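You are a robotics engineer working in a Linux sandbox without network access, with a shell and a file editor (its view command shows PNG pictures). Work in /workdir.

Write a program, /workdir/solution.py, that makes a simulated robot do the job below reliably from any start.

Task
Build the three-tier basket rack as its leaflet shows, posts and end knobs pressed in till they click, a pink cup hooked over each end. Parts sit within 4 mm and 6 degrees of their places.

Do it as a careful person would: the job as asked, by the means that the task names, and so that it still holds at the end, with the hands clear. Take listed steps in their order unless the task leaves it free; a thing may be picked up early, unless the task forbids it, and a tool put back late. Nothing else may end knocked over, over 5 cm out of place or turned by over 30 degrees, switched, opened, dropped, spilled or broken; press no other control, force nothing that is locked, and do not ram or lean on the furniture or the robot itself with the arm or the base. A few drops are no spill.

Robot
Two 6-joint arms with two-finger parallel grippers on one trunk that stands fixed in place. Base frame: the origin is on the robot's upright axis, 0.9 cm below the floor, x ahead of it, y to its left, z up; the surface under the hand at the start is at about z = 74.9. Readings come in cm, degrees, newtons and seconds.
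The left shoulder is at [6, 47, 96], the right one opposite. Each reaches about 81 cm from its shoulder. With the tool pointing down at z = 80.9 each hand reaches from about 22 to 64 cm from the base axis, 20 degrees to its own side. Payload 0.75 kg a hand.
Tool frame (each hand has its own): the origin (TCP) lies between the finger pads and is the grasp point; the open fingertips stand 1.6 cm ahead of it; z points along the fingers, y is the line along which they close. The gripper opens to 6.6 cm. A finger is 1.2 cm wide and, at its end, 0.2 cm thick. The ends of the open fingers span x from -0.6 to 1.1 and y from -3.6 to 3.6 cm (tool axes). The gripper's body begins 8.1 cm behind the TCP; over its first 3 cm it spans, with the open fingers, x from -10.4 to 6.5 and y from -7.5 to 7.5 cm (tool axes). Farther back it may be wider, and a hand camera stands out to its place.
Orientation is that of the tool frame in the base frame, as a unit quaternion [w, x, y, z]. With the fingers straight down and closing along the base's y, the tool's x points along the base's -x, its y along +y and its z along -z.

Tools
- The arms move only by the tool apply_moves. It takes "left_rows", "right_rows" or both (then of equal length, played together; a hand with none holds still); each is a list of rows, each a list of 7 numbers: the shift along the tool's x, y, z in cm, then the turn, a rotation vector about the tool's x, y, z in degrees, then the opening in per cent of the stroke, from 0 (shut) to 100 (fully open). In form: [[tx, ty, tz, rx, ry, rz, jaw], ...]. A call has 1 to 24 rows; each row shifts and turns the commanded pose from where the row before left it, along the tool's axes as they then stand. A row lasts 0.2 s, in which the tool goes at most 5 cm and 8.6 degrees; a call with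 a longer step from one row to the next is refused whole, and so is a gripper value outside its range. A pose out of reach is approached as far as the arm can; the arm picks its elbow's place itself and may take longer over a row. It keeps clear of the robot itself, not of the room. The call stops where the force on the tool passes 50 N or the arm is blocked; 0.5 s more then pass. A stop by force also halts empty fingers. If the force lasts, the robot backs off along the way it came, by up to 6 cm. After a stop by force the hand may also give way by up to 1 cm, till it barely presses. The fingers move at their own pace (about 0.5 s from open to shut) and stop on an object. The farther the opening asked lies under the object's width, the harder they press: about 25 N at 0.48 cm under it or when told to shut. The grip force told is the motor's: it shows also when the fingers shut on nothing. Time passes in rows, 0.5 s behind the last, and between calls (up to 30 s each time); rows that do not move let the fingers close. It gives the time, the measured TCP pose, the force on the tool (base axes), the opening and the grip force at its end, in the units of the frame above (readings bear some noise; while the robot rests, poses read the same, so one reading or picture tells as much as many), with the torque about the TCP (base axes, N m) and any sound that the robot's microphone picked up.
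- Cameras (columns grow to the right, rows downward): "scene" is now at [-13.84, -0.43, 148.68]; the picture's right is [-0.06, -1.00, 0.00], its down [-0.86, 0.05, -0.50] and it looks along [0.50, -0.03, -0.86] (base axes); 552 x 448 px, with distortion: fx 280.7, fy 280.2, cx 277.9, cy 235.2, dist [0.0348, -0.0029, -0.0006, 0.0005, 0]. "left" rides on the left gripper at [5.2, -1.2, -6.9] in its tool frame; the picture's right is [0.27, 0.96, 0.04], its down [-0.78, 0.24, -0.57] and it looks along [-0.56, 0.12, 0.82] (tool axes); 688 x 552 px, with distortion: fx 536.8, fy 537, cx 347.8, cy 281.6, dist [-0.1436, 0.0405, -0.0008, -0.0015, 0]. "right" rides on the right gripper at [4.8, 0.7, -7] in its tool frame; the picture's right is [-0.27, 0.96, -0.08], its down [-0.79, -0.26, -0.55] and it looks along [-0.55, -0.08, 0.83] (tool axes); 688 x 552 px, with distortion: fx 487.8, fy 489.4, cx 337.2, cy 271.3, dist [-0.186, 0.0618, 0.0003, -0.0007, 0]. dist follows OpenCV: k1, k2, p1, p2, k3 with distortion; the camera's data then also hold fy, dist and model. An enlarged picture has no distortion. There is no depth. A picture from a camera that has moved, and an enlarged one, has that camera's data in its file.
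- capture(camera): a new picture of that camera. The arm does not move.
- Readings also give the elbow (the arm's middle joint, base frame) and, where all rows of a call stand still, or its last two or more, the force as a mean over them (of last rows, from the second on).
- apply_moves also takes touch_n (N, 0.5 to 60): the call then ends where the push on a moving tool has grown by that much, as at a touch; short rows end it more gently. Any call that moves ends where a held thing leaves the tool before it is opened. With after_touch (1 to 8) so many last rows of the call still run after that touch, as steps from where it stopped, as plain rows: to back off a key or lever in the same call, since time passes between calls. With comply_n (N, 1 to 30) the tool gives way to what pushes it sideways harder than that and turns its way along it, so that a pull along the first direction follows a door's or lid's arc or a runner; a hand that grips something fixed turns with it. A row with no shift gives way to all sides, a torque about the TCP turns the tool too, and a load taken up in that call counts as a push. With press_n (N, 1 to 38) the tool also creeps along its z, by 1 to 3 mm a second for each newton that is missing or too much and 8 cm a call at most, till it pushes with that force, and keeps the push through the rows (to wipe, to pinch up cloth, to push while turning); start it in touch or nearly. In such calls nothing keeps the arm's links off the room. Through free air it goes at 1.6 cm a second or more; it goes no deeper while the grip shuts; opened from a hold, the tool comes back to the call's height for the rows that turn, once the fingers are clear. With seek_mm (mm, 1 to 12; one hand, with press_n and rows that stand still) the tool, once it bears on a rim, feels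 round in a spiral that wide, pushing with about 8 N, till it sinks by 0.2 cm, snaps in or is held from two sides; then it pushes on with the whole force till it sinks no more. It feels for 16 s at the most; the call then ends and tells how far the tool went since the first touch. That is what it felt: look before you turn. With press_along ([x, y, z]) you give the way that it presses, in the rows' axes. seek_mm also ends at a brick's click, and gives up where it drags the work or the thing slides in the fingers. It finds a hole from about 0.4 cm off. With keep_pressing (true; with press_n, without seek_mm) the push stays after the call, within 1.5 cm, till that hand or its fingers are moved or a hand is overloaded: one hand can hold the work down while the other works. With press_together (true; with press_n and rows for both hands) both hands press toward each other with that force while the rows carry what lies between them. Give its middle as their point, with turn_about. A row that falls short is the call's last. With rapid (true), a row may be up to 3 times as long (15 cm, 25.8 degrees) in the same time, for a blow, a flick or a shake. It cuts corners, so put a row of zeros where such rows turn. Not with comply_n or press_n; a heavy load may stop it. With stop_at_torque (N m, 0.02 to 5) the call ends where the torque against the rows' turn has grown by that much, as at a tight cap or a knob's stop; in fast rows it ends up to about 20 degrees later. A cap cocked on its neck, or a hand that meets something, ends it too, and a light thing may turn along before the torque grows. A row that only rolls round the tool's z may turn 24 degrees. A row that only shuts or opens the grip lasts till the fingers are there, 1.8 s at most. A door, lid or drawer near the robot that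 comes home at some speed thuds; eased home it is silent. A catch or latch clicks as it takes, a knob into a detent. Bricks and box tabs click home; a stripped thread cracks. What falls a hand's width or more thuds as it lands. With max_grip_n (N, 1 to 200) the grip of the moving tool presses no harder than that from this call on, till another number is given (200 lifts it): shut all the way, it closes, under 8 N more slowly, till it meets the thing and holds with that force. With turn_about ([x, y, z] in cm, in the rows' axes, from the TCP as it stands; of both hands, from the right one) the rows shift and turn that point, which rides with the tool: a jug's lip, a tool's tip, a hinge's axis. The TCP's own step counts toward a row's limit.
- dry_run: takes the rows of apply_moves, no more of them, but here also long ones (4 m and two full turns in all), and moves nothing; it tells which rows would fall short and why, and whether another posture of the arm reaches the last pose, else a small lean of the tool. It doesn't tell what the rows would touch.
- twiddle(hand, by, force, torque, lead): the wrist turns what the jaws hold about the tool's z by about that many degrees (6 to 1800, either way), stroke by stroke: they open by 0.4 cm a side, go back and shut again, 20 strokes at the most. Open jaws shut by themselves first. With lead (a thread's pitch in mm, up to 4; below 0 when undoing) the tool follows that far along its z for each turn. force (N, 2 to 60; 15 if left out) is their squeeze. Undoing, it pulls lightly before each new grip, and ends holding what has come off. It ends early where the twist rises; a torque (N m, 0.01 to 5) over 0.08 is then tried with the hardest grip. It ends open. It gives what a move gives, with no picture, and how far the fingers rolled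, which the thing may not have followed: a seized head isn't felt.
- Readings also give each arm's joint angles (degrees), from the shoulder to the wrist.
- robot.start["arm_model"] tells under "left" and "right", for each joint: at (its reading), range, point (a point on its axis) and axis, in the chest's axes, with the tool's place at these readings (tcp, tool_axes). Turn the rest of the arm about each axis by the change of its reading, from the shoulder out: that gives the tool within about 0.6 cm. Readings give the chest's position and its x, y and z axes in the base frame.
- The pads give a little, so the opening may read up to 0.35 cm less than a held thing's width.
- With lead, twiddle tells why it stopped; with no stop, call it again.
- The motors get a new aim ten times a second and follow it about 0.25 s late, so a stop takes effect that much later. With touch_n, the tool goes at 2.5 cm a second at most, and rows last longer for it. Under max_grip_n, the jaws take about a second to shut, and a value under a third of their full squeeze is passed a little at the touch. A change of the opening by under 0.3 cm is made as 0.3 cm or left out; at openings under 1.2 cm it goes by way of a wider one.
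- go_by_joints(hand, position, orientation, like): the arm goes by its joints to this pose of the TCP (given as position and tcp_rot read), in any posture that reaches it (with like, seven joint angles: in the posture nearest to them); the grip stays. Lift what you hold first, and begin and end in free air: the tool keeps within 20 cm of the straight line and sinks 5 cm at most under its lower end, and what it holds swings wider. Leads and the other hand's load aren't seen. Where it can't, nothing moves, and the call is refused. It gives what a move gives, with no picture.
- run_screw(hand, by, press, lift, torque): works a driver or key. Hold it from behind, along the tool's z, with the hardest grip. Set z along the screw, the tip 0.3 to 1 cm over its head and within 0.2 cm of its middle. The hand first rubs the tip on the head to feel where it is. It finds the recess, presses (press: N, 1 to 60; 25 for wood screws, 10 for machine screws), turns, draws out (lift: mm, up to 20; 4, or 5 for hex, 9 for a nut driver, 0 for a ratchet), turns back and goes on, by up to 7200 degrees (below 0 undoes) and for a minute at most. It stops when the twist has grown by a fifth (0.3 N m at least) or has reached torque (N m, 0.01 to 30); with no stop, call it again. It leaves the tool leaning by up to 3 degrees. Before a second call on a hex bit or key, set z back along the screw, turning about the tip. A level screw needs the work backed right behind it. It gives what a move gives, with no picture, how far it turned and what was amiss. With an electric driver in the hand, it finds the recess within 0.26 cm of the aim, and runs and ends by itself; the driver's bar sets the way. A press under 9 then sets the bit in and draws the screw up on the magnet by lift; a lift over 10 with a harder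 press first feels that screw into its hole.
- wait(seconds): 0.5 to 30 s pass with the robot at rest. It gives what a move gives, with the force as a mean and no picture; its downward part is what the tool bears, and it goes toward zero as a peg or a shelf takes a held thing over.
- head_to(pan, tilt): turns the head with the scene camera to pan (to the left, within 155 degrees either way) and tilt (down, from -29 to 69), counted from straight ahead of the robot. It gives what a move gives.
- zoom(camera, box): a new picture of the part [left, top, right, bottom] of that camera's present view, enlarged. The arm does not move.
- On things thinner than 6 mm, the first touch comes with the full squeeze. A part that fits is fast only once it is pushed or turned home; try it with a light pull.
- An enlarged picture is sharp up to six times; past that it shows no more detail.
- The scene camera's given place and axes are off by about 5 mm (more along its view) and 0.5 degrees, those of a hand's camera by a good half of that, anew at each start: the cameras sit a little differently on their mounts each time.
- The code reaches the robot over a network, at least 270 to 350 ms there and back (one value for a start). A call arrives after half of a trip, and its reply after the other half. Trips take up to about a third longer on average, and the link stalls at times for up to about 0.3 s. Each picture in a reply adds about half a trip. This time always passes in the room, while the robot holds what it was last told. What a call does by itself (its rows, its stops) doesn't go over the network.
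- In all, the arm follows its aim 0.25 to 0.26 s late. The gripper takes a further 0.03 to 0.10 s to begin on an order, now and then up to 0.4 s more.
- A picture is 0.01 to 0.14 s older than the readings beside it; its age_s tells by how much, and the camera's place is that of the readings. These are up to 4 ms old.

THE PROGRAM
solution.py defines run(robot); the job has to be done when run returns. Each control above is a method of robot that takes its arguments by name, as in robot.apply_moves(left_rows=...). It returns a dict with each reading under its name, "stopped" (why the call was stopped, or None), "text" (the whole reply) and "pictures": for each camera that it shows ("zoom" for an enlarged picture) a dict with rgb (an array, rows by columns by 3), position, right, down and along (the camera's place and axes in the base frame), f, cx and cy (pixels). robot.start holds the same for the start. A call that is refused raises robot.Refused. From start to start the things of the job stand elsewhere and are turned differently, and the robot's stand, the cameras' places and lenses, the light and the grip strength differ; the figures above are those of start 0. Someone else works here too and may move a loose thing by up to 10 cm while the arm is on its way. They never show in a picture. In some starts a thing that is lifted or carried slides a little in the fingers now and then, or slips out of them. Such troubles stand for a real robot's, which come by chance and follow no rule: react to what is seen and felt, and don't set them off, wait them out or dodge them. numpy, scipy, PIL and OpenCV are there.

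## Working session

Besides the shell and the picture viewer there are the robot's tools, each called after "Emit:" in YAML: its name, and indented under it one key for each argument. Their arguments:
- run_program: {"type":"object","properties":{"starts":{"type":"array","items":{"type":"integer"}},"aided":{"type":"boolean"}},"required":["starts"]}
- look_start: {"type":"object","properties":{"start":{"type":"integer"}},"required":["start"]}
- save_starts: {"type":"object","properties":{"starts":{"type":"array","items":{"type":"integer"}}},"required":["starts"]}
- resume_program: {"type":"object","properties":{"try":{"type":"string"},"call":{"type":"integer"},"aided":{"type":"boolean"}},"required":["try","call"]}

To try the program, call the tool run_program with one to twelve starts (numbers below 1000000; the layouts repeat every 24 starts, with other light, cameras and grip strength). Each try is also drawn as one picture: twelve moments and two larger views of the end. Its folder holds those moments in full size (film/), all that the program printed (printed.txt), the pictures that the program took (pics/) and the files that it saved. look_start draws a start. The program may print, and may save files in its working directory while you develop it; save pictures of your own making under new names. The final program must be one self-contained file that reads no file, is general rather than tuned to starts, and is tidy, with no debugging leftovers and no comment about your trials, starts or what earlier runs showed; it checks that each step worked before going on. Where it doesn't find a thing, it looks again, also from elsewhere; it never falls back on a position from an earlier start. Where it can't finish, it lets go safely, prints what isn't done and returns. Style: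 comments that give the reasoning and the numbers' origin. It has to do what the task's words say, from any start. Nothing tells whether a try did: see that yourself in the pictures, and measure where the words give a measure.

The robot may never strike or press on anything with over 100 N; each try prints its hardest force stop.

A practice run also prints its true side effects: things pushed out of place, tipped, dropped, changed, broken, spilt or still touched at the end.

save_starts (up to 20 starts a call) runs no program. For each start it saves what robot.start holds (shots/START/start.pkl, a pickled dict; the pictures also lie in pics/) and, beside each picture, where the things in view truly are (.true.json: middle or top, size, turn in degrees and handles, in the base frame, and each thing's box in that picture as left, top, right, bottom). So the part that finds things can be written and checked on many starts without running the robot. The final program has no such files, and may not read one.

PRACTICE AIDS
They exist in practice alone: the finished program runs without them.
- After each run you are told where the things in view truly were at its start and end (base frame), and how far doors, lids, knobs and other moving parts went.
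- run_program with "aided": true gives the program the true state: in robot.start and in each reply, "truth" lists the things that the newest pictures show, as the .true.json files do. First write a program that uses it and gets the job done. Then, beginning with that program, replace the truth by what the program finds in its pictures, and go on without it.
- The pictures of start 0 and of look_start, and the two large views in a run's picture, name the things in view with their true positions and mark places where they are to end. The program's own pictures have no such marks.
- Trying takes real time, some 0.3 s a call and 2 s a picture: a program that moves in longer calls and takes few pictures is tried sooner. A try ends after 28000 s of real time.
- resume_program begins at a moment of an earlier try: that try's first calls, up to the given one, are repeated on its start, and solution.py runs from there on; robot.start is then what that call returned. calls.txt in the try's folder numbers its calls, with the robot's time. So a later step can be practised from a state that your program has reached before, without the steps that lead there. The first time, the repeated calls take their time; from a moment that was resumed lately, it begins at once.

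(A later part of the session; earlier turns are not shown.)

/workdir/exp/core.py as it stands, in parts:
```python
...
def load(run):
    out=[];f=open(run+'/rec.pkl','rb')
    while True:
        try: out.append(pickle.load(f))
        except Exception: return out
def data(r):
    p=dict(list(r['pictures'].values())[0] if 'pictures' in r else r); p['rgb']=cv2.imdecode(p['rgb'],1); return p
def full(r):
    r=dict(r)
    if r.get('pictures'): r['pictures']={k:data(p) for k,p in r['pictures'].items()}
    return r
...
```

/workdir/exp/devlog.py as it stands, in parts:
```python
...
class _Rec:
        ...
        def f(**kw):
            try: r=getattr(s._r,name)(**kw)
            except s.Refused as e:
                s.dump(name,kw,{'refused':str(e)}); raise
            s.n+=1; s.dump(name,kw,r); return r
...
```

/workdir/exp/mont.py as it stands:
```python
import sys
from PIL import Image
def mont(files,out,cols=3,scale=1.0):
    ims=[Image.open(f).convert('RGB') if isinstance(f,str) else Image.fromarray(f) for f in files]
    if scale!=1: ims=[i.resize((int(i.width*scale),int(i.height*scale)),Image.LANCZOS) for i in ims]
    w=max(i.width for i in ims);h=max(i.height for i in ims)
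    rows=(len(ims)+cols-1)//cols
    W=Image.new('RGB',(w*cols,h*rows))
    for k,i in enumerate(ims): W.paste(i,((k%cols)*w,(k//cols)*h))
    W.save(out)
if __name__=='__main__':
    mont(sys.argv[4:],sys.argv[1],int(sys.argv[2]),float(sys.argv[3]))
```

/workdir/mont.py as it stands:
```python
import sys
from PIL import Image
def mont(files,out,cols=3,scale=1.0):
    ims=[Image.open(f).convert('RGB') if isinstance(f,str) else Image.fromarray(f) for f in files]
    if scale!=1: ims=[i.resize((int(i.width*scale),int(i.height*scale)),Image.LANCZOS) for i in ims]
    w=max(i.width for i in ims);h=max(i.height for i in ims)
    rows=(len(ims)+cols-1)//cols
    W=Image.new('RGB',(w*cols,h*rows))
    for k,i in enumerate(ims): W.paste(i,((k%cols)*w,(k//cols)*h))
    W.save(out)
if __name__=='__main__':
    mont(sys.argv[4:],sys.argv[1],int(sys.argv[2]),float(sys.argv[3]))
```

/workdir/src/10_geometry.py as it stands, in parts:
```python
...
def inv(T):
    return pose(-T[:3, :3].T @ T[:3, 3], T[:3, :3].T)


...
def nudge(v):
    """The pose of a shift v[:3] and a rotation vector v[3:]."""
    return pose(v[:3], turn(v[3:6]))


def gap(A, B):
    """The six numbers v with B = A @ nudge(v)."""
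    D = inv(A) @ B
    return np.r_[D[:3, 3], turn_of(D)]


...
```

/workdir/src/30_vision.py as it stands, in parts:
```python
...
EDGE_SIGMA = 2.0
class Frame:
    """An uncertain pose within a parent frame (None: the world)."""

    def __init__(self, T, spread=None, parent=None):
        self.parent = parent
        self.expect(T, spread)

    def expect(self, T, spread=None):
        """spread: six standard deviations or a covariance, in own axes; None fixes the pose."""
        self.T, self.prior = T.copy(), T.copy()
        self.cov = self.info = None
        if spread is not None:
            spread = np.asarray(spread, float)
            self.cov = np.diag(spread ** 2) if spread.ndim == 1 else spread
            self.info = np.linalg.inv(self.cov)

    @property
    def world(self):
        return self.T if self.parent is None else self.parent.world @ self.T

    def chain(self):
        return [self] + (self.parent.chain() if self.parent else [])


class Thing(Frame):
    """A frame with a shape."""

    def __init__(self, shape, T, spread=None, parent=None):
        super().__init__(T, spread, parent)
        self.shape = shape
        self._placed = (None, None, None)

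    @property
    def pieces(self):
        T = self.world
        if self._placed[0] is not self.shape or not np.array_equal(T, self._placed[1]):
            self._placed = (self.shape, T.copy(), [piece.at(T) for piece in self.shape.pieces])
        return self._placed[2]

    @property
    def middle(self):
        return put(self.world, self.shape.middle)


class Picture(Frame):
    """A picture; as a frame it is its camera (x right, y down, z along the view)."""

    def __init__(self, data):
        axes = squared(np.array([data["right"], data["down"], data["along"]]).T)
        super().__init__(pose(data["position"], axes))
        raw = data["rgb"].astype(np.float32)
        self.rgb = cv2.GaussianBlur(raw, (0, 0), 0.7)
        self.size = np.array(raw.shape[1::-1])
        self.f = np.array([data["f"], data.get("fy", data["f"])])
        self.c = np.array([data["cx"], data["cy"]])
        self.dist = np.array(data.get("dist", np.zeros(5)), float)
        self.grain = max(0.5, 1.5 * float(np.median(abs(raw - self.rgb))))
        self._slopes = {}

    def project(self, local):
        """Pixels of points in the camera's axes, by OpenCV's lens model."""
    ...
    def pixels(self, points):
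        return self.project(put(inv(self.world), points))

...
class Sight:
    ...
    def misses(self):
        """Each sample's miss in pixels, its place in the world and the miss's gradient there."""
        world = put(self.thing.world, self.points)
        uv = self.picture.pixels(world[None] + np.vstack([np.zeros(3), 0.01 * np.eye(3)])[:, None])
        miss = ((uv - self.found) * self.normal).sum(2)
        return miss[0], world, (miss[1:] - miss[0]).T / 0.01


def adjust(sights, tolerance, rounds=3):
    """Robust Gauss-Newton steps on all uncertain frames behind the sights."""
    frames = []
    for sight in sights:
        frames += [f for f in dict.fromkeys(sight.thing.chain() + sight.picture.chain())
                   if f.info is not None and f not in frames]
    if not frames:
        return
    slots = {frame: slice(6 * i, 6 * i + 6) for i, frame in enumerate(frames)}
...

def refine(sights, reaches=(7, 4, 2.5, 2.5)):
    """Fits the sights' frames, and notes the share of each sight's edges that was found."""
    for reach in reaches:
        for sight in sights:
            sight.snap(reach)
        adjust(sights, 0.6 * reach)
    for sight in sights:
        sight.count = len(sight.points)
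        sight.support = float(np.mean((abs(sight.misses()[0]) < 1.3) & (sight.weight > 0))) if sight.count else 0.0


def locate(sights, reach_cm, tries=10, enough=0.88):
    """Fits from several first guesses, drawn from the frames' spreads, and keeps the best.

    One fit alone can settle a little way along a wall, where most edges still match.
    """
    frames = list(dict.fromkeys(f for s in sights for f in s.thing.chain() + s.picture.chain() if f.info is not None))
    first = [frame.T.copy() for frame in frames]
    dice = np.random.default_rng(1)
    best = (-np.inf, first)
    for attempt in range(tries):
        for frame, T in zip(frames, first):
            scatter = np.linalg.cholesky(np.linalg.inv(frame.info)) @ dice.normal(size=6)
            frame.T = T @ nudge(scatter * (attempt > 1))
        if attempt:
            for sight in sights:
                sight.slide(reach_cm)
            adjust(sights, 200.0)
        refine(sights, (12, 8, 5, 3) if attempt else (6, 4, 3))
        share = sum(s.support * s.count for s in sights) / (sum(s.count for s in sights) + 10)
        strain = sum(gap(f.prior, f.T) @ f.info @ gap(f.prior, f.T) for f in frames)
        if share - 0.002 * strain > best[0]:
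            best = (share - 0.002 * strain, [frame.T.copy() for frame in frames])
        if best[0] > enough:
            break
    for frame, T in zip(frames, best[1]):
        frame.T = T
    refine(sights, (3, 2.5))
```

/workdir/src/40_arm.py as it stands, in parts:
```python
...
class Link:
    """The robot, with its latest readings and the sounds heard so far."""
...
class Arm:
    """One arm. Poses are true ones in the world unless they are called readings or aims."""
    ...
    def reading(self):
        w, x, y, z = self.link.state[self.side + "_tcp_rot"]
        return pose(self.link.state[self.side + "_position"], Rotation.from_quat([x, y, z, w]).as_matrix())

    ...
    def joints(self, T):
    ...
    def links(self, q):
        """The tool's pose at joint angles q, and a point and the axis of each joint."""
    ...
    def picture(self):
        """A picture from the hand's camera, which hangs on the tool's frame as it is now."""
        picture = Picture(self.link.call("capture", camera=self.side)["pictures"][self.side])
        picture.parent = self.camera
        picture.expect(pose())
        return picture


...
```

```bash
cd /workdir && cat exp/core.py exp/devlog.py exp/e4.py exp/t7.py; cat shots/0/pics/*scene*.true.json | head -c 5000; ls shots/0 shots/0/pics
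```

```text
import glob,pickle,json,sys,time
exec(compile(''.join(open(f).read() for f in sorted(glob.glob('/workdir/src/*.py'))),'SRC','exec'))
from mont import mont
np.set_printoptions(precision=2,suppress=True,linewidth=170)
def R_of(q): return Rotation.from_quat([q[1],q[2],q[3],q[0]]).as_matrix()
def overlay(sights,crop=False,k=1):
    pic=sights[0].picture; im=np.clip(pic.rgb*1.3,0,255).astype(np.uint8); o=np.zeros(2)
    if crop:
        uv=np.vstack([s.uv for s in sights]); c=(uv.min(0)+uv.max(0))/2; w=np.ptp(uv,axis=0).max()/2+15; k=crop/(2*w); o=c-w
        im=cv2.warpAffine(im,np.c_[k*np.eye(2),-k*o],(crop,crop),flags=cv2.INTER_CUBIC)
    for s in sights:
        if not len(s.points): continue
        m=s.misses()[0]; uv=pic.pixels(put(s.thing.world,s.points))
        for p,r,w in zip((uv-o)*k,m,s.weight): cv2.circle(im,tuple(np.round(p*16).astype(int)),16,(0,255,0) if abs(r)<1.3 and w>0 else (255,0,0),-1,cv2.LINE_AA,4)
    return im
def fit_params(make,g,sights,reaches,sig=.3,fixed=()):
    """joint fit of shape params and frames. make(g,sight)->shape"""
    keys=[k for k in g if k not in fixed]; g0=dict(g); g=dict(g)
    for reach in reaches:
        frames=[]
        for s in sights:
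            s.thing.shape=make(g,s); s.snap(reach)
            frames+=[f for f in dict.fromkeys(s.thing.chain()+s.picture.chain()) if f.info is not None and f not in frames]
        n=len(keys); slots={f:slice(n+6*i,n+6*i+6) for i,f in enumerate(frames)}
        A=np.zeros((n+6*len(frames),)*2);b=np.zeros(len(A)); A[:n,:n]=np.eye(n)/sig**2; b[:n]=[(g0[k]-g[k])/sig**2 for k in keys]
        for f,sl in slots.items(): A[sl,sl]=f.info; b[sl]=f.info@gap(f.T,f.prior)
        data=[]
        for s in sights:
            if not len(s.points): continue
            miss,world,slope=s.misses(); J=np.zeros((len(miss),len(b))); W=s.thing.world; eye=put(inv(W),s.picture.world[:3,3])
            P0,T0,N0=s.thing.shape.edges(eye); i0=norm(s.points[:,None]-P0,axis=2).argmin(1)
            for i,k in enumerate(keys):
                P,T,N=make({**g,k:g[k]+.02},s).edges(eye); j=(norm(s.points[:,None]-P,axis=2)+norm(N0[i0][:,None]-N,axis=2)).argmin(1)
                d=P[j]-s.points; d-=T[j]*(d*T[j]).sum(1)[:,None]
                J[:,i]=np.clip(((d@W[:3,:3].T)*slope).sum(1)/.02,-1.5*norm(slope,axis=1),1.5*norm(slope,axis=1))
            for sign,chain in((1,s.thing.chain()),(-1,s.picture.chain())):
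                for f in chain:
                    if f in slots:
                        W=f.world; J[:,slots[f]]+=sign*np.c_[slope@W[:3,:3],np.radians(np.cross(world-W[:3,3],slope))@W[:3,:3]]
            data.append((J,miss,s.weight))
        J,miss,w0=[np.concatenate(x) for x in zip(*data)]; st=np.zeros(len(b))
        for _ in range(3):
            w=w0/(1+((miss+J@st)/(.6*reach))**2)**2; st=np.linalg.solve(A+J.T@(J*w[:,None]),b-J.T@(miss*w))
        for i,k in enumerate(keys): g[k]+=st[i]
        for f,sl in slots.items(): f.T=f.T@nudge(st[sl])
    for s in sights: s.thing.shape=make(g,s)
    print({k:round(float(v),3) for k,v in g.items()},'med',np.median(abs(miss+J@st)).round(2))
    return g
def load(run):
    out=[];f=open(run+'/rec.pkl','rb')
    while True:
        try: out.append(pickle.load(f))
        except Exception: return out
def data(r):
    p=dict(list(r['pictures'].values())[0] if 'pictures' in r else r); p['rgb']=cv2.imdecode(p['rgb'],1); return p
def full(r):
    r=dict(r)
    if r.get('pictures'): r['pictures']={k:data(p) for k,p in r['pictures'].items()}
    return r
def last(k=1): return sorted(glob.glob('/workdir/runs/*'))[-k]


# ---- dev only: record all calls
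import pickle as _pk, traceback as _tb
class _Rec:
    def __init__(s,robot):
        s._r=robot; s.start=robot.start; s.Refused=robot.Refused; s.f=open('rec.pkl','wb'); s.n=0; s.dump('start',{},robot.start)
    def dump(s,name,kw,r):
        d=dict(r)
        if d.get('pictures'):
            d['pictures']={k:{**p,'rgb':cv2.imencode('.png',p['rgb'],[cv2.IMWRITE_PNG_COMPRESSION,1])[1]} for k,p in d['pictures'].items()}
        _pk.dump((name,kw,d),s.f); s.f.flush()
    def __getattr__(s,name):
        def f(**kw):
            try: r=getattr(s._r,name)(**kw)
            except s.Refused as e:
                s.dump(name,kw,{'refused':str(e)}); raise
            s.n+=1; s.dump(name,kw,r); return r
        return f
_run=run
def run(robot):
    global REC
    np.set_printoptions(precision=2,suppress=True,linewidth=200)
    REC=_Rec(robot)
    import sys
    out=sys.stdout; sys.stdout=open('log.txt','w')
    try: _run(REC)
    except Exception: _tb.print_exc(file=sys.stdout); print('CRASH',file=out)
    finally:
        sys.stdout.close(); sys.stdout=out; print(open('log.txt').read()[-160:])
def run(robot):
    link=Link(robot); arms=[Arm(link,s) for s in('left','right')]
    for a in arms: a.play(a.sweep([a.aim,pose([28,47*a.sign,114],DOWN)]))
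    link.call('head_to',pan=0,tilt=52)
    r=link.call('capture',camera='scene'); head=Picture(r['pictures']['scene'])
    B=[t for t in r['truth'] if 'basket' in t['name']]
    for t in B: link.zoom('scene',head,np.array(t['centre'])+corners((-12,12),(-13,13),(0,3)))
    for x in((18,52),(46,86)):
        for y in((-56,-16),(-22,18),(12,52)): link.zoom('scene',head,corners(x,y,[77]))
    dice=np.random.default_rng(0)
    for a in arms:
        print(link.call('dry_run',**{a.side+'_rows':[[0,0,0,0,0,0,100],[-80,0,0,0,0,0,100]]})['text'])
        view=unit(np.array([.5,0,1.2])-a.camera.T[:3,3]); P=[]
        while len(P)<32:
            t=B[dice.integers(3)]; R=turn(toward(dice.uniform(0,360))*dice.uniform(0,45))@turn(Z*dice.uniform(-180,180))@DOWN
            T=pose(np.array(t['centre'])+2*Z-R@(a.camera.T[:3,3]+view*dice.uniform(20,45)),R)
            low=(put(T,a.body_balls[:,:3])[:,2]-a.body_balls[:,3]).min()
            if a.strain(T)<.9 and T[2,3]>90 and low>92 and (R@view)[2]<-.55 and put(T,a.body_balls[:,:3])[:,0].max()<62 and abs(T[1,3]+5*-a.sign)<32: P.append(T)
        while P:
            T=min(P,key=lambda T:abs(a.joints(T)-a.joints(a.aim)).max()); P=[x for x in P if x is not T]
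            a.play(a.sweep([a.aim,T]),rest=2); a.picture()
        a.play(a.sweep([a.aim,pose([28,47*a.sign,114],DOWN)]))
        print(link.state['time'],link.call('go_by_joints',hand=a.side,position=[28,47*a.sign,114],orientation=[0,0,1,0])['text'])
from core import *
class FakeRobot:
    def __init__(s,st): s.start=st
out={}
for run in sorted(glob.glob('runs/009*')):
    L=load(run); link=Link(FakeRobot(full(L[0][2]))); arms={h:Arm(link,h) for h in('left','right')}
    truth=[t for t in L[4][2]['truth'] if 'basket' in t['name']]; s=truth[0]['size'][0]/22.5
    Bs=[Thing(Basket(t['name'].split()[0],s),pose([*t['centre'][:2],t['foot_top_z'][1]],turn(Z*t['yaw'])),[.04,.04,.04,.01,.01,.4]) for t in truth]
    head=Picture(data(L[4][2])); head.expect(head.T,[.5,.5,.8,.5,.5,.5]); S=[]
    for k in range(3):
        p=Picture(data(L[5+k][2])); p.parent=head; p.expect(pose()); S.append(Sight(p,Bs[k]))
    locate(S,2.5); print([x.support for x in S],gap(head.prior,head.T))
    for b in Bs: b.expect(b.T)
    for h,a in arms.items():
        views=[]
        for n,kw,r in L[1:]:
            if 'left_position' in r: st=r
            if n=='capture' and kw['camera']==h:
                p=Picture(data(r)); p.parent=a.camera; p.expect(pose()); views.append((st,p))
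        a.tool.expect(a.tool.T); S=[Sight(p,a.tool) for _,p in views[:8]]; locate(S,.8,5); print('mount',gap(a.camera.prior,a.camera.T),np.round([x.support for x in S],2)); a.camera.expect(a.camera.T)
        M=[]
        for st,p in views:
            link.state=st; a.refresh(); S=[Sight(p,b,[a.tool]) for b in Bs]; S=[x for x in S if x.draw()>60]
            locate(S,2.5,8); rd=a.reading(); H=a.flaw_effects(rd); y=gap(rd,a.tool.T)
            sup=sum(x.support*x.count for x in S)/sum(x.count for x in S)
            Cm=np.linalg.inv(np.linalg.inv(a.tool.cov)-a.tool.info+1e-4*np.eye(6))
            if sup>.6:
                M.append((rd,y,Cm,a.joints(rd),H,y-H@a.flaws,sup,st))
                K=a.flaws_cov@H.T@np.linalg.inv(H@a.flaws_cov@H.T+Cm+np.diag(PLAY**2)); a.flaws=a.flaws+K@(y-H@a.flaws); a.flaws_cov=a.flaws_cov-K@H@a.flaws_cov
        I=np.array([m[5] for m in M]); Rz=np.array([m[1]-m[4]@a.flaws for m in M])
        print(run,h,len(M),'sup',np.percentile([m[6] for m in M],[10,50]),'raw',np.std([m[1] for m in M],0),'\n  innov',np.sqrt((I[6:]**2).mean(0)),'resid',Rz.std(0),'meas',np.median([np.sqrt(np.diag(m[2])) for m in M],0)); print('  ',a.flaws.round(1))
        out[run,h]=M
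pickle.dump(out,open('exp/cal.pkl','wb'))
{"time_s": 0.0, "things": [{"name": "purple rack basket", "centre": [53.5, -0.3, 78.2], "size": [21.4, 15.7, 4.6], "yaw": -76.0, "tilt": 0, "foot_top_z": [75.9, 80.4], "box": [231, 141, 305, 196]}, {"name": "green rack basket", "centre": [59.8, 29.5, 77.8], "size": [21.4, 15.7, 3.8], "yaw": -92.0, "tilt": 0, "foot_top_z": [75.9, 79.7], "box": [144, 140, 212, 181]}, {"name": "blue rack basket", "centre": [64.6, -26.1, 77.8], "size": [21.4, 15.7, 3.8], "yaw": 93.0, "tilt": 0, "foot_top_z": [75.9, 79.7], "box": [304, 120, 374, 164]}, {"name": "yellow divider", "centre": [42.4, -21.7, 78.2], "size": [12.9, 0.3, 3.6], "yaw": 95.0, "tilt": 0, "foot_top_z": [76.4, 80.1], "box": [316, 183, 357, 195]}, {"name": "yellow divider", "centre": [44.4, -21.8, 78.2], "size": [12.9, 0.3, 3.6], "yaw": 95.0, "tilt": 0, "foot_top_z": [76.4, 80.1], "box": [315, 178, 355, 190]}, {"name": "yellow divider", "centre": [47.9, -23.7, 78.2], "size": [12.9, 0.3, 3.6], "yaw": 98.0, "tilt": 0, "foot_top_z": [76.4, 80.1], "box": [319, 170, 359, 183]}, {"name": "yellow divider", "centre": [52.6, -20.8, 78.2], "size": [12.9, 0.3, 3.6], "yaw": -85.0, "tilt": 0, "foot_top_z": [76.4, 80.1], "box": [309, 160, 348, 172]}, {"name": "pink hanging cup", "centre": [41.7, -35.7, 78.5], "size": [5.3, 8.0, 5.2], "yaw": -148.0, "tilt": 0, "foot_top_z": [75.9, 81.1], "box": [364, 174, 395, 202]}, {"name": "pink hanging cup", "centre": [51.9, -36.6, 78.5], "size": [5.3, 8.0, 5.2], "yaw": -165.0, "tilt": 0, "foot_top_z": [75.9, 81.1], "box": [359, 152, 391, 176]}, {"name": "long white post", "centre": [42.3, 18.8, 80.7], "size": [2.3, 2.3, 9.3], "yaw": 73.0, "tilt": 0, "foot_top_z": [76.1, 85.4], "box": [202, 181, 214, 201]}, {"name": "short grey post", "centre": [41.3, 28.7, 79.7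], "size": [2.3, 2.3, 7.2], "yaw": 44.0, "tilt": 0, "foot_top_z": [76.1, 83.3], "box": [171, 189, 182, 205]}, {"name": "white end knob", "centre": [29.0, 14.7, 76.1], "size": [2.4, 2.4, 3.2], "yaw": 153.0, "tilt": 96, "foot_top_z": [74.6, 77.5], "box": [217, 230, 227, 241]}, {"name": "long white post", "centre": [46.2, 29.2, 80.7], "size": [2.3, 2.3, 9.3], "yaw": -49.0, "tilt": 0, "foot_top_z": [76.1, 85.4], "box": [169, 173, 182, 194]}, {"name": "short grey post", "centre": [46.7, 24.2, 79.7], "size": [2.3, 2.3, 7.2], "yaw": 114.0, "tilt": 0, "foot_top_z": [76.1, 83.3], "box": [187, 175, 198, 191]}, {"name": "white end knob", "centre": [41.5, -3.9, 77.7], "size": [2.4, 2.4, 3.2], "yaw": 73.0, "tilt": 0, "foot_top_z": [76.1, 79.3], "box": [277, 191, 285, 200]}, {"name": "long white post", "centre": [47.2, 19.3, 80.7], "size": [2.3, 2.3, 9.3], "yaw": 102.0, "tilt": 0, "foot_top_z": [76.1, 85.4], "box": [202, 169, 213, 190]}]}shots/0:
pics
start.pkl

shots/0/pics:
000_left.json
000_left.png
000_left.true.json
000_right.json
000_right.png
000_right.true.json
000_scene.json
000_scene.png
000_scene.true.json
```

View /workdir/start0/pics/000_scene.png

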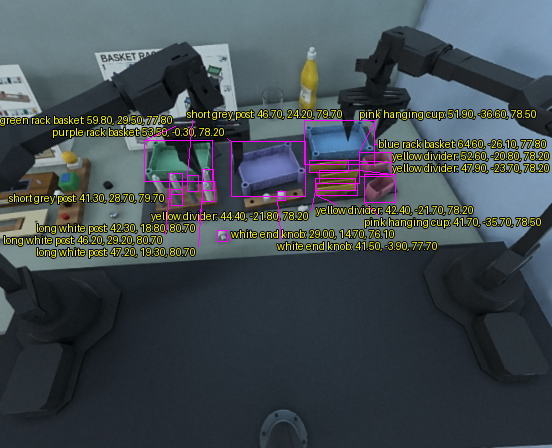

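```bash
cd /workdir && cat > exp/t8.py <<'EOF'
from core import *
L=load('runs/009_start16')
ims=[data(L[i][2])['rgb'] for i in (13,12,11,10,9,8)]
im=np.vstack([np.hstack(ims[:3]),np.hstack(ims[3:])])
cv2.imwrite('pics/t8.png',im[...,::-1]); print(im.shape)
print(L[1][2]['text']); print(L[1][2].keys())
for t in L[4][2]['truth']: print(t)
EOF
python3 exp/t8.py
```

```text
(898, 1656, 3)
time: 3.3
left_position: [28.32, 47.02, 113.76]
left_tcp_rot: [0.0, 0.0, 1.0, -0.007]
left_wrist_force: [11.0, -0.7, 7.1]
left_torque: [0.05, -0.31, 0.05]
left_width: 6.61
left_grip_force: 0.0
left_joint angles: [-0.7, -23.7, 0.0, 98.5, 0.8, 105.3, -0.6]
left_elbow: [-0.6, 46.91, 125.89]
right_position: [36.85, -19.79, 103.82]
right_tcp_rot: [-0.004, -0.001, 1.0, -0.005]
right_wrist_force: [-0.8, -1.2, -1.0]
right_torque: [0.17, -0.02, 0.0]
right_width: 6.61
right_grip_force: 0.1
right_joint angles: [41.4, 10.7, 0.0, 80.4, -0.1, 89.7, 41.3]
right_elbow: [14.51, -39.49, 124.43]
left joints allow a turn about the tool's z of: [170.0, -170.0]
chest position: [-0.0, -0.01, 96.0]
chest axes: [[1.0, 0.0, 0.0], [0.0, 1.0, 0.0], [0.0, 0.0, 1.0]]
head pan, tilt: [7.6, 45.0]
dict_keys(['stopped', 'text', 'time', 'left_position', 'left_tcp_rot', 'left_wrist_force', 'left_torque', 'left_width', 'left_grip_force', 'left_joint angles', 'left_elbow', 'right_position', 'right_tcp_rot', 'right_wrist_force', 'right_torque', 'right_width', 'right_grip_force', 'right_joint angles', 'right_elbow', "left joints allow a turn about the tool's z of", 'chest position', 'chest axes', 'head pan, tilt', 'truth', 'pictures'])
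{'name': 'purple rack basket', 'centre': [55.3, 1.2, 76.4], 'size': [22.5, 16.5, 4.8], 'yaw': -84.0, 'tilt': 0, 'foot_top_z': [74.0, 78.8]}
{'name': 'green rack basket', 'centre': [73.9, -29.2, 76.0], 'size': [22.5, 16.5, 4.0], 'yaw': -122.0, 'tilt': 0, 'foot_top_z': [74.0, 78.0]}
{'name': 'blue rack basket', 'centre': [62.6, 29.2, 76.0], 'size': [22.5, 16.5, 4.0], 'yaw': -83.0, 'tilt': 0, 'foot_top_z': [74.0, 78.0]}
{'name': 'yellow divider', 'centre': [47.8, -15.5, 76.5], 'size': [13.6, 0.3, 3.8], 'yaw': 12.0, 'tilt': 0, 'foot_top_z': [74.6, 78.4]}
{'name': 'yellow divider', 'centre': [48.5, -19.0, 76.5], 'size': [13.6, 0.3, 3.8], 'yaw': 12.0, 'tilt': 0, 'foot_top_z': [74.6, 78.4]}
{'name': 'yellow divider', 'centre': [49.2, -22.5, 76.5], 'size': [13.6, 0.3, 3.8], 'yaw': 12.0, 'tilt': 0, 'foot_top_z': [74.6, 78.4]}
{'name': 'yellow divider', 'centre': [50.0, -26.1, 76.5], 'size': [13.6, 0.3, 3.8], 'yaw': -168.0, 'tilt': 0, 'foot_top_z': [74.6, 78.4]}
{'name': 'pink hanging cup', 'centre': [47.3, -33.6, 76.7], 'size': [5.6, 8.4, 5.5], 'yaw': -177.0, 'tilt': 0, 'foot_top_z': [74.0, 79.5]}
{'name': 'pink hanging cup', 'centre': [55.5, -35.8, 76.7], 'size': [5.6, 8.4, 5.5], 'yaw': 169.0, 'tilt': 0, 'foot_top_z': [74.0, 79.5]}
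{'name': 'long white post', 'centre': [48.7, 22.6, 79.1], 'size': [2.4, 2.4, 9.8], 'yaw': 29.0, 'tilt': 0, 'foot_top_z': [74.2, 84.0]}
{'name': 'short grey post', 'centre': [43.9, 38.4, 75.1], 'size': [2.4, 2.4, 7.6], 'yaw': 83.0, 'tilt': 92, 'foot_top_z': [73.6, 76.6]}
{'name': 'white end knob', 'centre': [37.0, 14.6, 74.2], 'size': [2.5, 2.5, 3.4], 'yaw': -141.0, 'tilt': 96, 'foot_top_z': [72.3, 76.2]}
{'name': 'long white post', 'centre': [43.5, 22.7, 79.1], 'size': [2.4, 2.4, 9.8], 'yaw': 98.0, 'tilt': 0, 'foot_top_z': [74.2, 84.0]}
{'name': 'short grey post', 'centre': [43.6, 27.9, 78.0], 'size': [2.4, 2.4, 7.6], 'yaw': 117.0, 'tilt': 0, 'foot_top_z': [74.2, 81.8]}
{'name': 'white end knob', 'centre': [44.3, -3.2, 75.9], 'size': [2.5, 2.5, 3.4], 'yaw': -141.0, 'tilt': 0, 'foot_top_z': [74.2, 77.6]}
{'name': 'long white post', 'centre': [43.4, 17.5, 79.1], 'size': [2.4, 2.4, 9.8], 'yaw': 171.0, 'tilt': 0, 'foot_top_z': [74.2, 84.0]}
```

View /workdir/pics/t8.png

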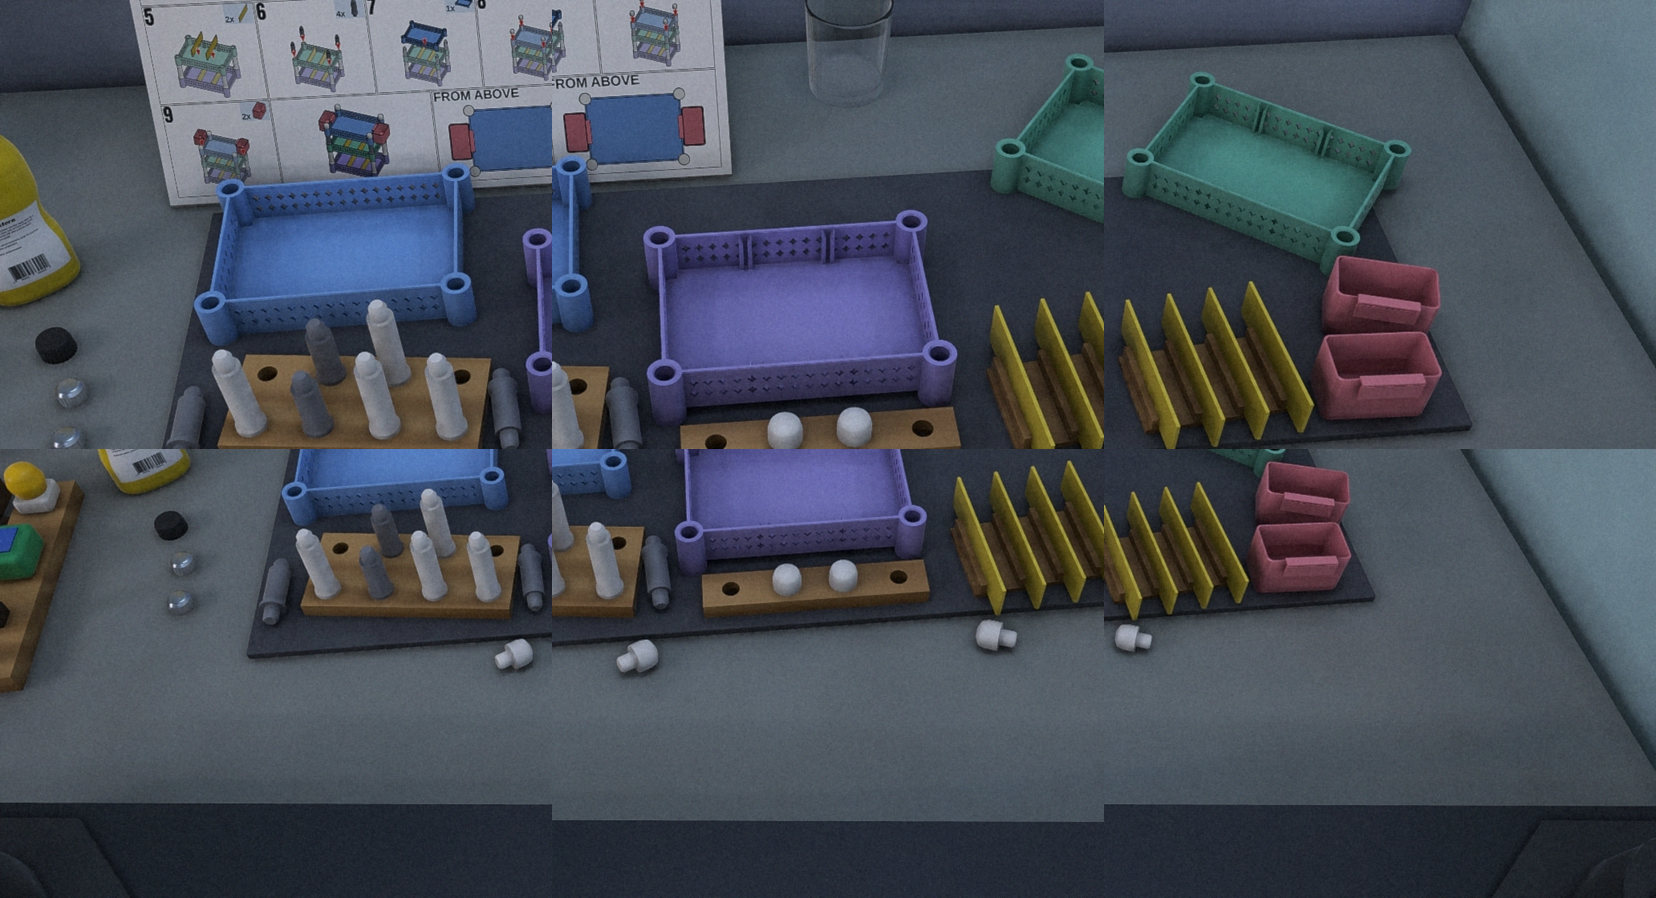

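```bash
cd /workdir && cat > exp/t9.py <<'EOF'
from core import *
class FakeRobot:
    def __init__(s,st): s.start=st
for run in sorted(glob.glob('runs/009*')):
    L=load(run); link=Link(FakeRobot(full(L[0][2]))); arms={h:Arm(link,h) for h in('left','right')}
    for h,a in arms.items():
        aim=a.aim.copy(); D=[]
        for n,kw,r in L[1:]:
            if n=='go_by_joints' and kw['hand']==h: break
            if n=='apply_moves' and h+'_rows' in kw:
                q0=a.joints(aim)
                for row in kw[h+'_rows']: aim=aim@nudge(np.array(row))
                link.state=r; q=a.joints(a.reading()); qc=a.joints(aim); T,P,A=a.links(q)
                tau=np.cross(A,(T[:3,3]-P)/100)@np.array(r[h+'_wrist_force'])+A@np.array(r[h+'_torque'])
                lever=(np.cross(T[:3,3]-12*T[:3,2]-P,-Z)*A).sum(1)
                D.append((qc-q0,qc-q,tau,lever,q-np.array(r[h+'_joint angles'])[[0,1,3,4,5,6]]*[-a.sign,1,1,-a.sign,1,-a.sign]))
        d,lead,tau,lever,dq=np.array(D).transpose(1,0,2); print(run,h,'ik-vs-read',dq.mean(0),dq.std(0))
        for j in range(6):
            up=d[:,j]>4; dn=d[:,j]<-4; k=np.polyfit(lead[:,j],-tau[:,j],1)
            print('  j',j,'lead+ %.2f sd %.2f  lead- %.2f sd %.2f'%(lead[up,j].mean(),lead[up,j].std(),lead[dn,j].mean(),lead[dn,j].std()),'K Nm/deg',k.round(3),'res %.2f'%np.std(np.polyval(k,lead[:,j])+tau[:,j]), (np.polyfit(lever[up,j]/30,lead[up,j],1),np.polyfit(lever[dn,j]/30,lead[dn,j],1)) if j in(1,2,4) else '')
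EOF
python3 exp/t9.py
```

```text
runs/009_start10 left ik-vs-read [ 0.02 -0.09  0.06 -0.01  0.   -0.03] [0.03 0.04 0.08 0.08 0.09 0.09]
  j 0 lead+ -0.21 sd 0.43  lead- -0.17 sd 0.11 K Nm/deg [ 0.25 -0.08] res 0.98 
  j 1 lead+ 0.46 sd 0.21  lead- -1.21 sd 0.33 K Nm/deg [ 0.11 -0.76] res 1.60 (array([-0.63,  1.49]), array([-1.02,  0.11]))
  j 2 lead+ 0.44 sd 0.16  lead- -0.30 sd 0.33 K Nm/deg [ 7.39 -1.08] res 2.67 (array([-0.18,  0.63]), array([ 2.45, -2.85]))
  j 3 lead+ 0.41 sd 0.34  lead- 0.36 sd 0.31 K Nm/deg [-0.12  0.05] res 0.34 
  j 4 lead+ 0.16 sd 0.25  lead- -0.42 sd 0.18 K Nm/deg [-0.1  -0.59] res 2.81 (array([2.65, 0.08]), array([-1.37, -0.32]))
  j 5 lead+ -0.17 sd 0.26  lead- -0.44 sd 0.48 K Nm/deg [0.03 0.01] res 0.05 
runs/009_start10 right ik-vs-read [ 0.   -0.07  0.01  0.01  0.02  0.04] [0.04 0.05 0.08 0.08 0.07 0.08]
  j 0 lead+ 0.20 sd 0.17  lead- 0.18 sd 0.41 K Nm/deg [0.32 0.1 ] res 1.12 
  j 1 lead+ 0.75 sd 0.21  lead- -1.37 sd 0.41 K Nm/deg [ 0.14 -0.47] res 1.95 (array([-0.81,  2.08]), array([-1.08,  0.21]))
  j 2 lead+ 0.26 sd 0.26  lead- -0.75 sd 0.26 K Nm/deg [6.84 1.43] res 2.31 (array([-1.6 ,  1.92]), array([ 0.91, -1.7 ]))
  j 3 lead+ -0.32 sd 0.52  lead- -0.43 sd 0.52 K Nm/deg [0.19 0.03] res 0.39 
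  j 4 lead+ 0.31 sd 0.19  lead- -0.31 sd 0.20 K Nm/deg [-2.38  0.32] res 3.04 (array([-0.57,  0.34]), array([ 0.94, -0.38]))
  j 5 lead+ 0.45 sd 0.48  lead- 0.12 sd 0.55 K Nm/deg [-0. -0.] res 0.05 
runs/009_start13 left ik-vs-read [-0.01 -0.12  0.04 -0.01  0.05 -0.06] [0.03 0.05 0.1  0.09 0.1  0.1 ]
  j 0 lead+ -0.34 sd 0.56  lead- -0.22 sd 0.19 K Nm/deg [-0.23 -0.41] res 1.21 
  j 1 lead+ 0.94 sd 0.48  lead- -1.30 sd 0.47 K Nm/deg [ 0.13 -0.62] res 1.60 (array([-0.33,  1.5 ]), array([-1.06,  0.23]))
  j 2 lead+ 0.03 sd 0.34  lead- -0.73 sd 0.94 K Nm/deg [2.72 1.06] res 3.89 (array([-2.57,  2.71]), array([-0.99,  0.32]))
  j 3 lead+ 0.97 sd 0.62  lead- 0.27 sd 0.42 K Nm/deg [ 0.16 -0.07] res 0.36 
  j 4 lead+ 0.35 sd 0.37  lead- -0.33 sd 0.47 K Nm/deg [0.14 0.22] res 3.13 (array([-1.36,  0.39]), array([-0.94, -0.25]))
  j 5 lead+ -0.34 sd 0.70  lead- -0.28 sd 0.31 K Nm/deg [-0.03 -0.02] res 0.06 
runs/009_start13 right ik-vs-read [-0.02 -0.12  0.02  0.03  0.05 -0.  ] [0.04 0.06 0.06 0.08 0.07 0.08]
  j 0 lead+ 0.07 sd 0.15  lead- -0.24 sd 0.18 K Nm/deg [ 0.06 -0.04] res 0.97 
  j 1 lead+ 0.19 sd 0.27  lead- -1.40 sd 0.45 K Nm/deg [-0.01 -0.58] res 1.52 (array([-0.66,  1.25]), array([-1.29,  0.3 ]))
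  j 2 lead+ 0.35 sd 0.35  lead- 0.01 sd 0.54 K Nm/deg [ 3.49 -1.07] res 4.00 (array([-1.2 ,  1.56]), array([-4.29,  4.42]))
  j 3 lead+ 0.23 sd 0.27  lead- 0.03 sd 0.27 K Nm/deg [0.01 0.03] res 0.32 
  j 4 lead+ 0.03 sd 0.38  lead- -0.49 sd 0.29 K Nm/deg [0.93 0.09] res 2.99 (array([-2.47,  0.08]), array([ 3.94, -0.72]))
  j 5 lead+ 0.18 sd 0.26  lead- -0.30 sd 0.16 K Nm/deg [0.12 0.01] res 0.05 
runs/009_start16 left ik-vs-read [ 0.01 -0.12  0.11  0.    0.   -0.04] [0.05 0.05 0.08 0.1  0.07 0.12]
  j 0 lead+ -0.13 sd 0.37  lead- -0.21 sd 0.12 K Nm/deg [1.6  0.27] res 1.10 
  j 1 lead+ 0.74 sd 0.17  lead- -1.15 sd 0.44 K Nm/deg [-0.04 -0.65] res 1.58 (array([-0.07,  0.85]), array([-1.23,  0.49]))
  j 2 lead+ 0.12 sd 0.30  lead- -0.62 sd 0.42 K Nm/deg [5.35 0.67] res 3.65 (array([-1.24,  1.38]), array([-1.61,  1.04]))
  j 3 lead+ 0.40 sd 0.26  lead- 0.22 sd 0.47 K Nm/deg [ 0.1  -0.04] res 0.26 
  j 4 lead+ 0.31 sd 0.40  lead- -0.08 sd 0.19 K Nm/deg [ 1.76 -0.6 ] res 3.10 (array([-1.66,  0.36]), array([ 0.43, -0.12]))
  j 5 lead+ -0.05 sd 0.44  lead- -0.27 sd 0.28 K Nm/deg [0.   0.01] res 0.05 
runs/009_start16 right ik-vs-read [ 0.01 -0.11  0.09 -0.02  0.    0.07] [0.04 0.04 0.06 0.1  0.08 0.12]
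  j 0 lead+ 0.08 sd 0.14  lead- 0.12 sd 0.32 K Nm/deg [ 0.04 -0.19] res 1.23 
  j 1 lead+ 0.46 sd 0.26  lead- -1.37 sd 0.43 K Nm/deg [-0.05 -0.64] res 1.65 (array([-0.37,  1.09]), array([-1.05,  0.15]))
  j 2 lead+ 0.51 sd 0.29  lead- -0.34 sd 0.36 K Nm/deg [ 6.06 -1.07] res 3.08 (array([-0.86,  1.4 ]), array([-4.07,  3.96]))
  j 3 lead+ -0.20 sd 0.48  lead- -0.42 sd 0.41 K Nm/deg [0.21 0.09] res 0.38 
  j 4 lead+ 0.05 sd 0.24  lead- -0.57 sd 0.22 K Nm/deg [ 0.16 -0.32] res 3.12 (array([-1.94,  0.14]), array([-0.62, -0.51]))
  j 5 lead+ 0.26 sd 0.30  lead- 0.00 sd 0.43 K Nm/deg [ 0.01 -0.01] res 0.05 
```

```bash
cd /workdir
python3 - <<'EOF'
import re
p='/workdir/src/30_vision.py'; s=open(p).read()
s=s.replace('''    def chain(self):
        return [self] + (self.parent.chain() if self.parent else [])

''','''    def chain(self):
        return [self] + (self.parent.chain() if self.parent else [])

    @property
    def unknown(self):
        return self

    def lack(self):
        return gap(self.T, self.prior)

    def move(self, step):
        self.T = self.T @ nudge(step)


class Flaws:
    """Small unknown errors that several frames share."""

    def __init__(self, spread):
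        self.values, self.cov = np.zeros(len(spread)), np.diag(np.square(spread))
        self.info = np.linalg.inv(self.cov)

    def lack(self):
        return -self.values

    def move(self, step):
        self.values = self.values + step


class Flawed(Frame):
    """A frame that flaws move off its reading; effects (6 rows) tells how."""

    def __init__(self, reading, flaws, effects, parent=None):
        self.reading, self.flaws, self.effects, self.parent = reading, flaws, effects, parent

    @property
    def T(self):
        return self.reading @ nudge(self.effects @ self.flaws.values)

    @property
    def unknown(self):
        return self.flaws

''')
s=s.replace('''    """An uncertain pose within a parent frame (None: the world)."""
''','''    """An uncertain pose within a parent frame (None: the world)."""

    effects = np.eye(6)
''')
a=s.index('def adjust'); b=s.index('def refine')
s=s[:a]+'''def unknowns(sights):
    found = dict.fromkeys(frame.unknown for s in sights for frame in s.thing.chain() + s.picture.chain())
    return [unknown for unknown in found if unknown.info is not None]


def adjust(sights, tolerance, rounds=3):
    """Robust Gauss-Newton steps on all that is uncertain behind the sights."""
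    slots, size = {}, 0
    for unknown in unknowns(sights):
        slots[unknown] = slice(size, size + len(unknown.info))
        size += len(unknown.info)
    for _ in range(rounds if size else 0):
        A, b = np.zeros((size, size)), np.zeros(size)
        for unknown, slot in slots.items():
            A[slot, slot] = unknown.info
            b[slot] = unknown.info @ unknown.lack()
        for sight in sights:
            if not len(sight.points):
                continue
            miss, world, slope = sight.misses()
            J = np.zeros((len(miss), size))
            for sign, chain in ((1, sight.thing.chain()), (-1, sight.picture.chain())):
                for frame in chain:
                    if frame.unknown in slots:
                        W = frame.world
                        moment = np.radians(np.cross(world - W[:3, 3], slope))
                        own = np.c_[slope @ W[:3, :3], moment @ W[:3, :3]]
                        J[:, slots[frame.unknown]] += sign * own @ frame.effects
            weight = sight.weight / (1 + (miss / tolerance) ** 2) ** 2 / EDGE_SIGMA ** 2
            A += J.T @ (J * weight[:, None])
            b -= J.T @ (miss * weight)
        cov = np.linalg.inv(A)
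        step = cov @ b
        for unknown, slot in slots.items():
            unknown.move(step[slot])
            unknown.cov = cov[slot, slot]


'''+s[b:]
s=s.replace('''    frames = list(dict.fromkeys(f for s in sights for f in s.thing.chain() + s.picture.chain() if f.info is not None))
''','''    frames = unknowns(sights)
''')
open(p,'w').write(s)
EOF
cat > exp/t10.py <<'EOF'
from core import *
ims=[]
for k in range(24):
    st=pickle.load(open(f'shots/{k}/start.pkl','rb')); p=Picture(st['pictures']['scene'])
    xs,ys=np.meshgrid(np.arange(130,15,-.4),np.arange(75,-80,-.4),indexing='ij')
    uv=p.pixels(np.dstack([xs,ys,np.full(xs.shape,74.)]).reshape(-1,3)).reshape(*xs.shape,2)
    im=np.clip(cv2.remap(st['pictures']['scene']['rgb'],uv.astype(np.float32),None,cv2.INTER_LINEAR)*1.4,0,255).astype(np.uint8)
    for x in(40,60,80):
        for y in(-60,-40,-20,0,20,40,60): cv2.circle(im,(int((75-y)/.4),int((130-x)/.4)),1,(255,0,0),-1)
    cv2.putText(im,str(k),(4,18),0,.6,(255,255,0),2); ims.append(im)
im=np.vstack([np.hstack(ims[i:i+4]) for i in range(0,24,4)]); cv2.imwrite('pics/t10.png',im[...,::-1]); print(im.shape)
EOF
python3 exp/t10.py
```

```text
(1728, 1552, 3)
```

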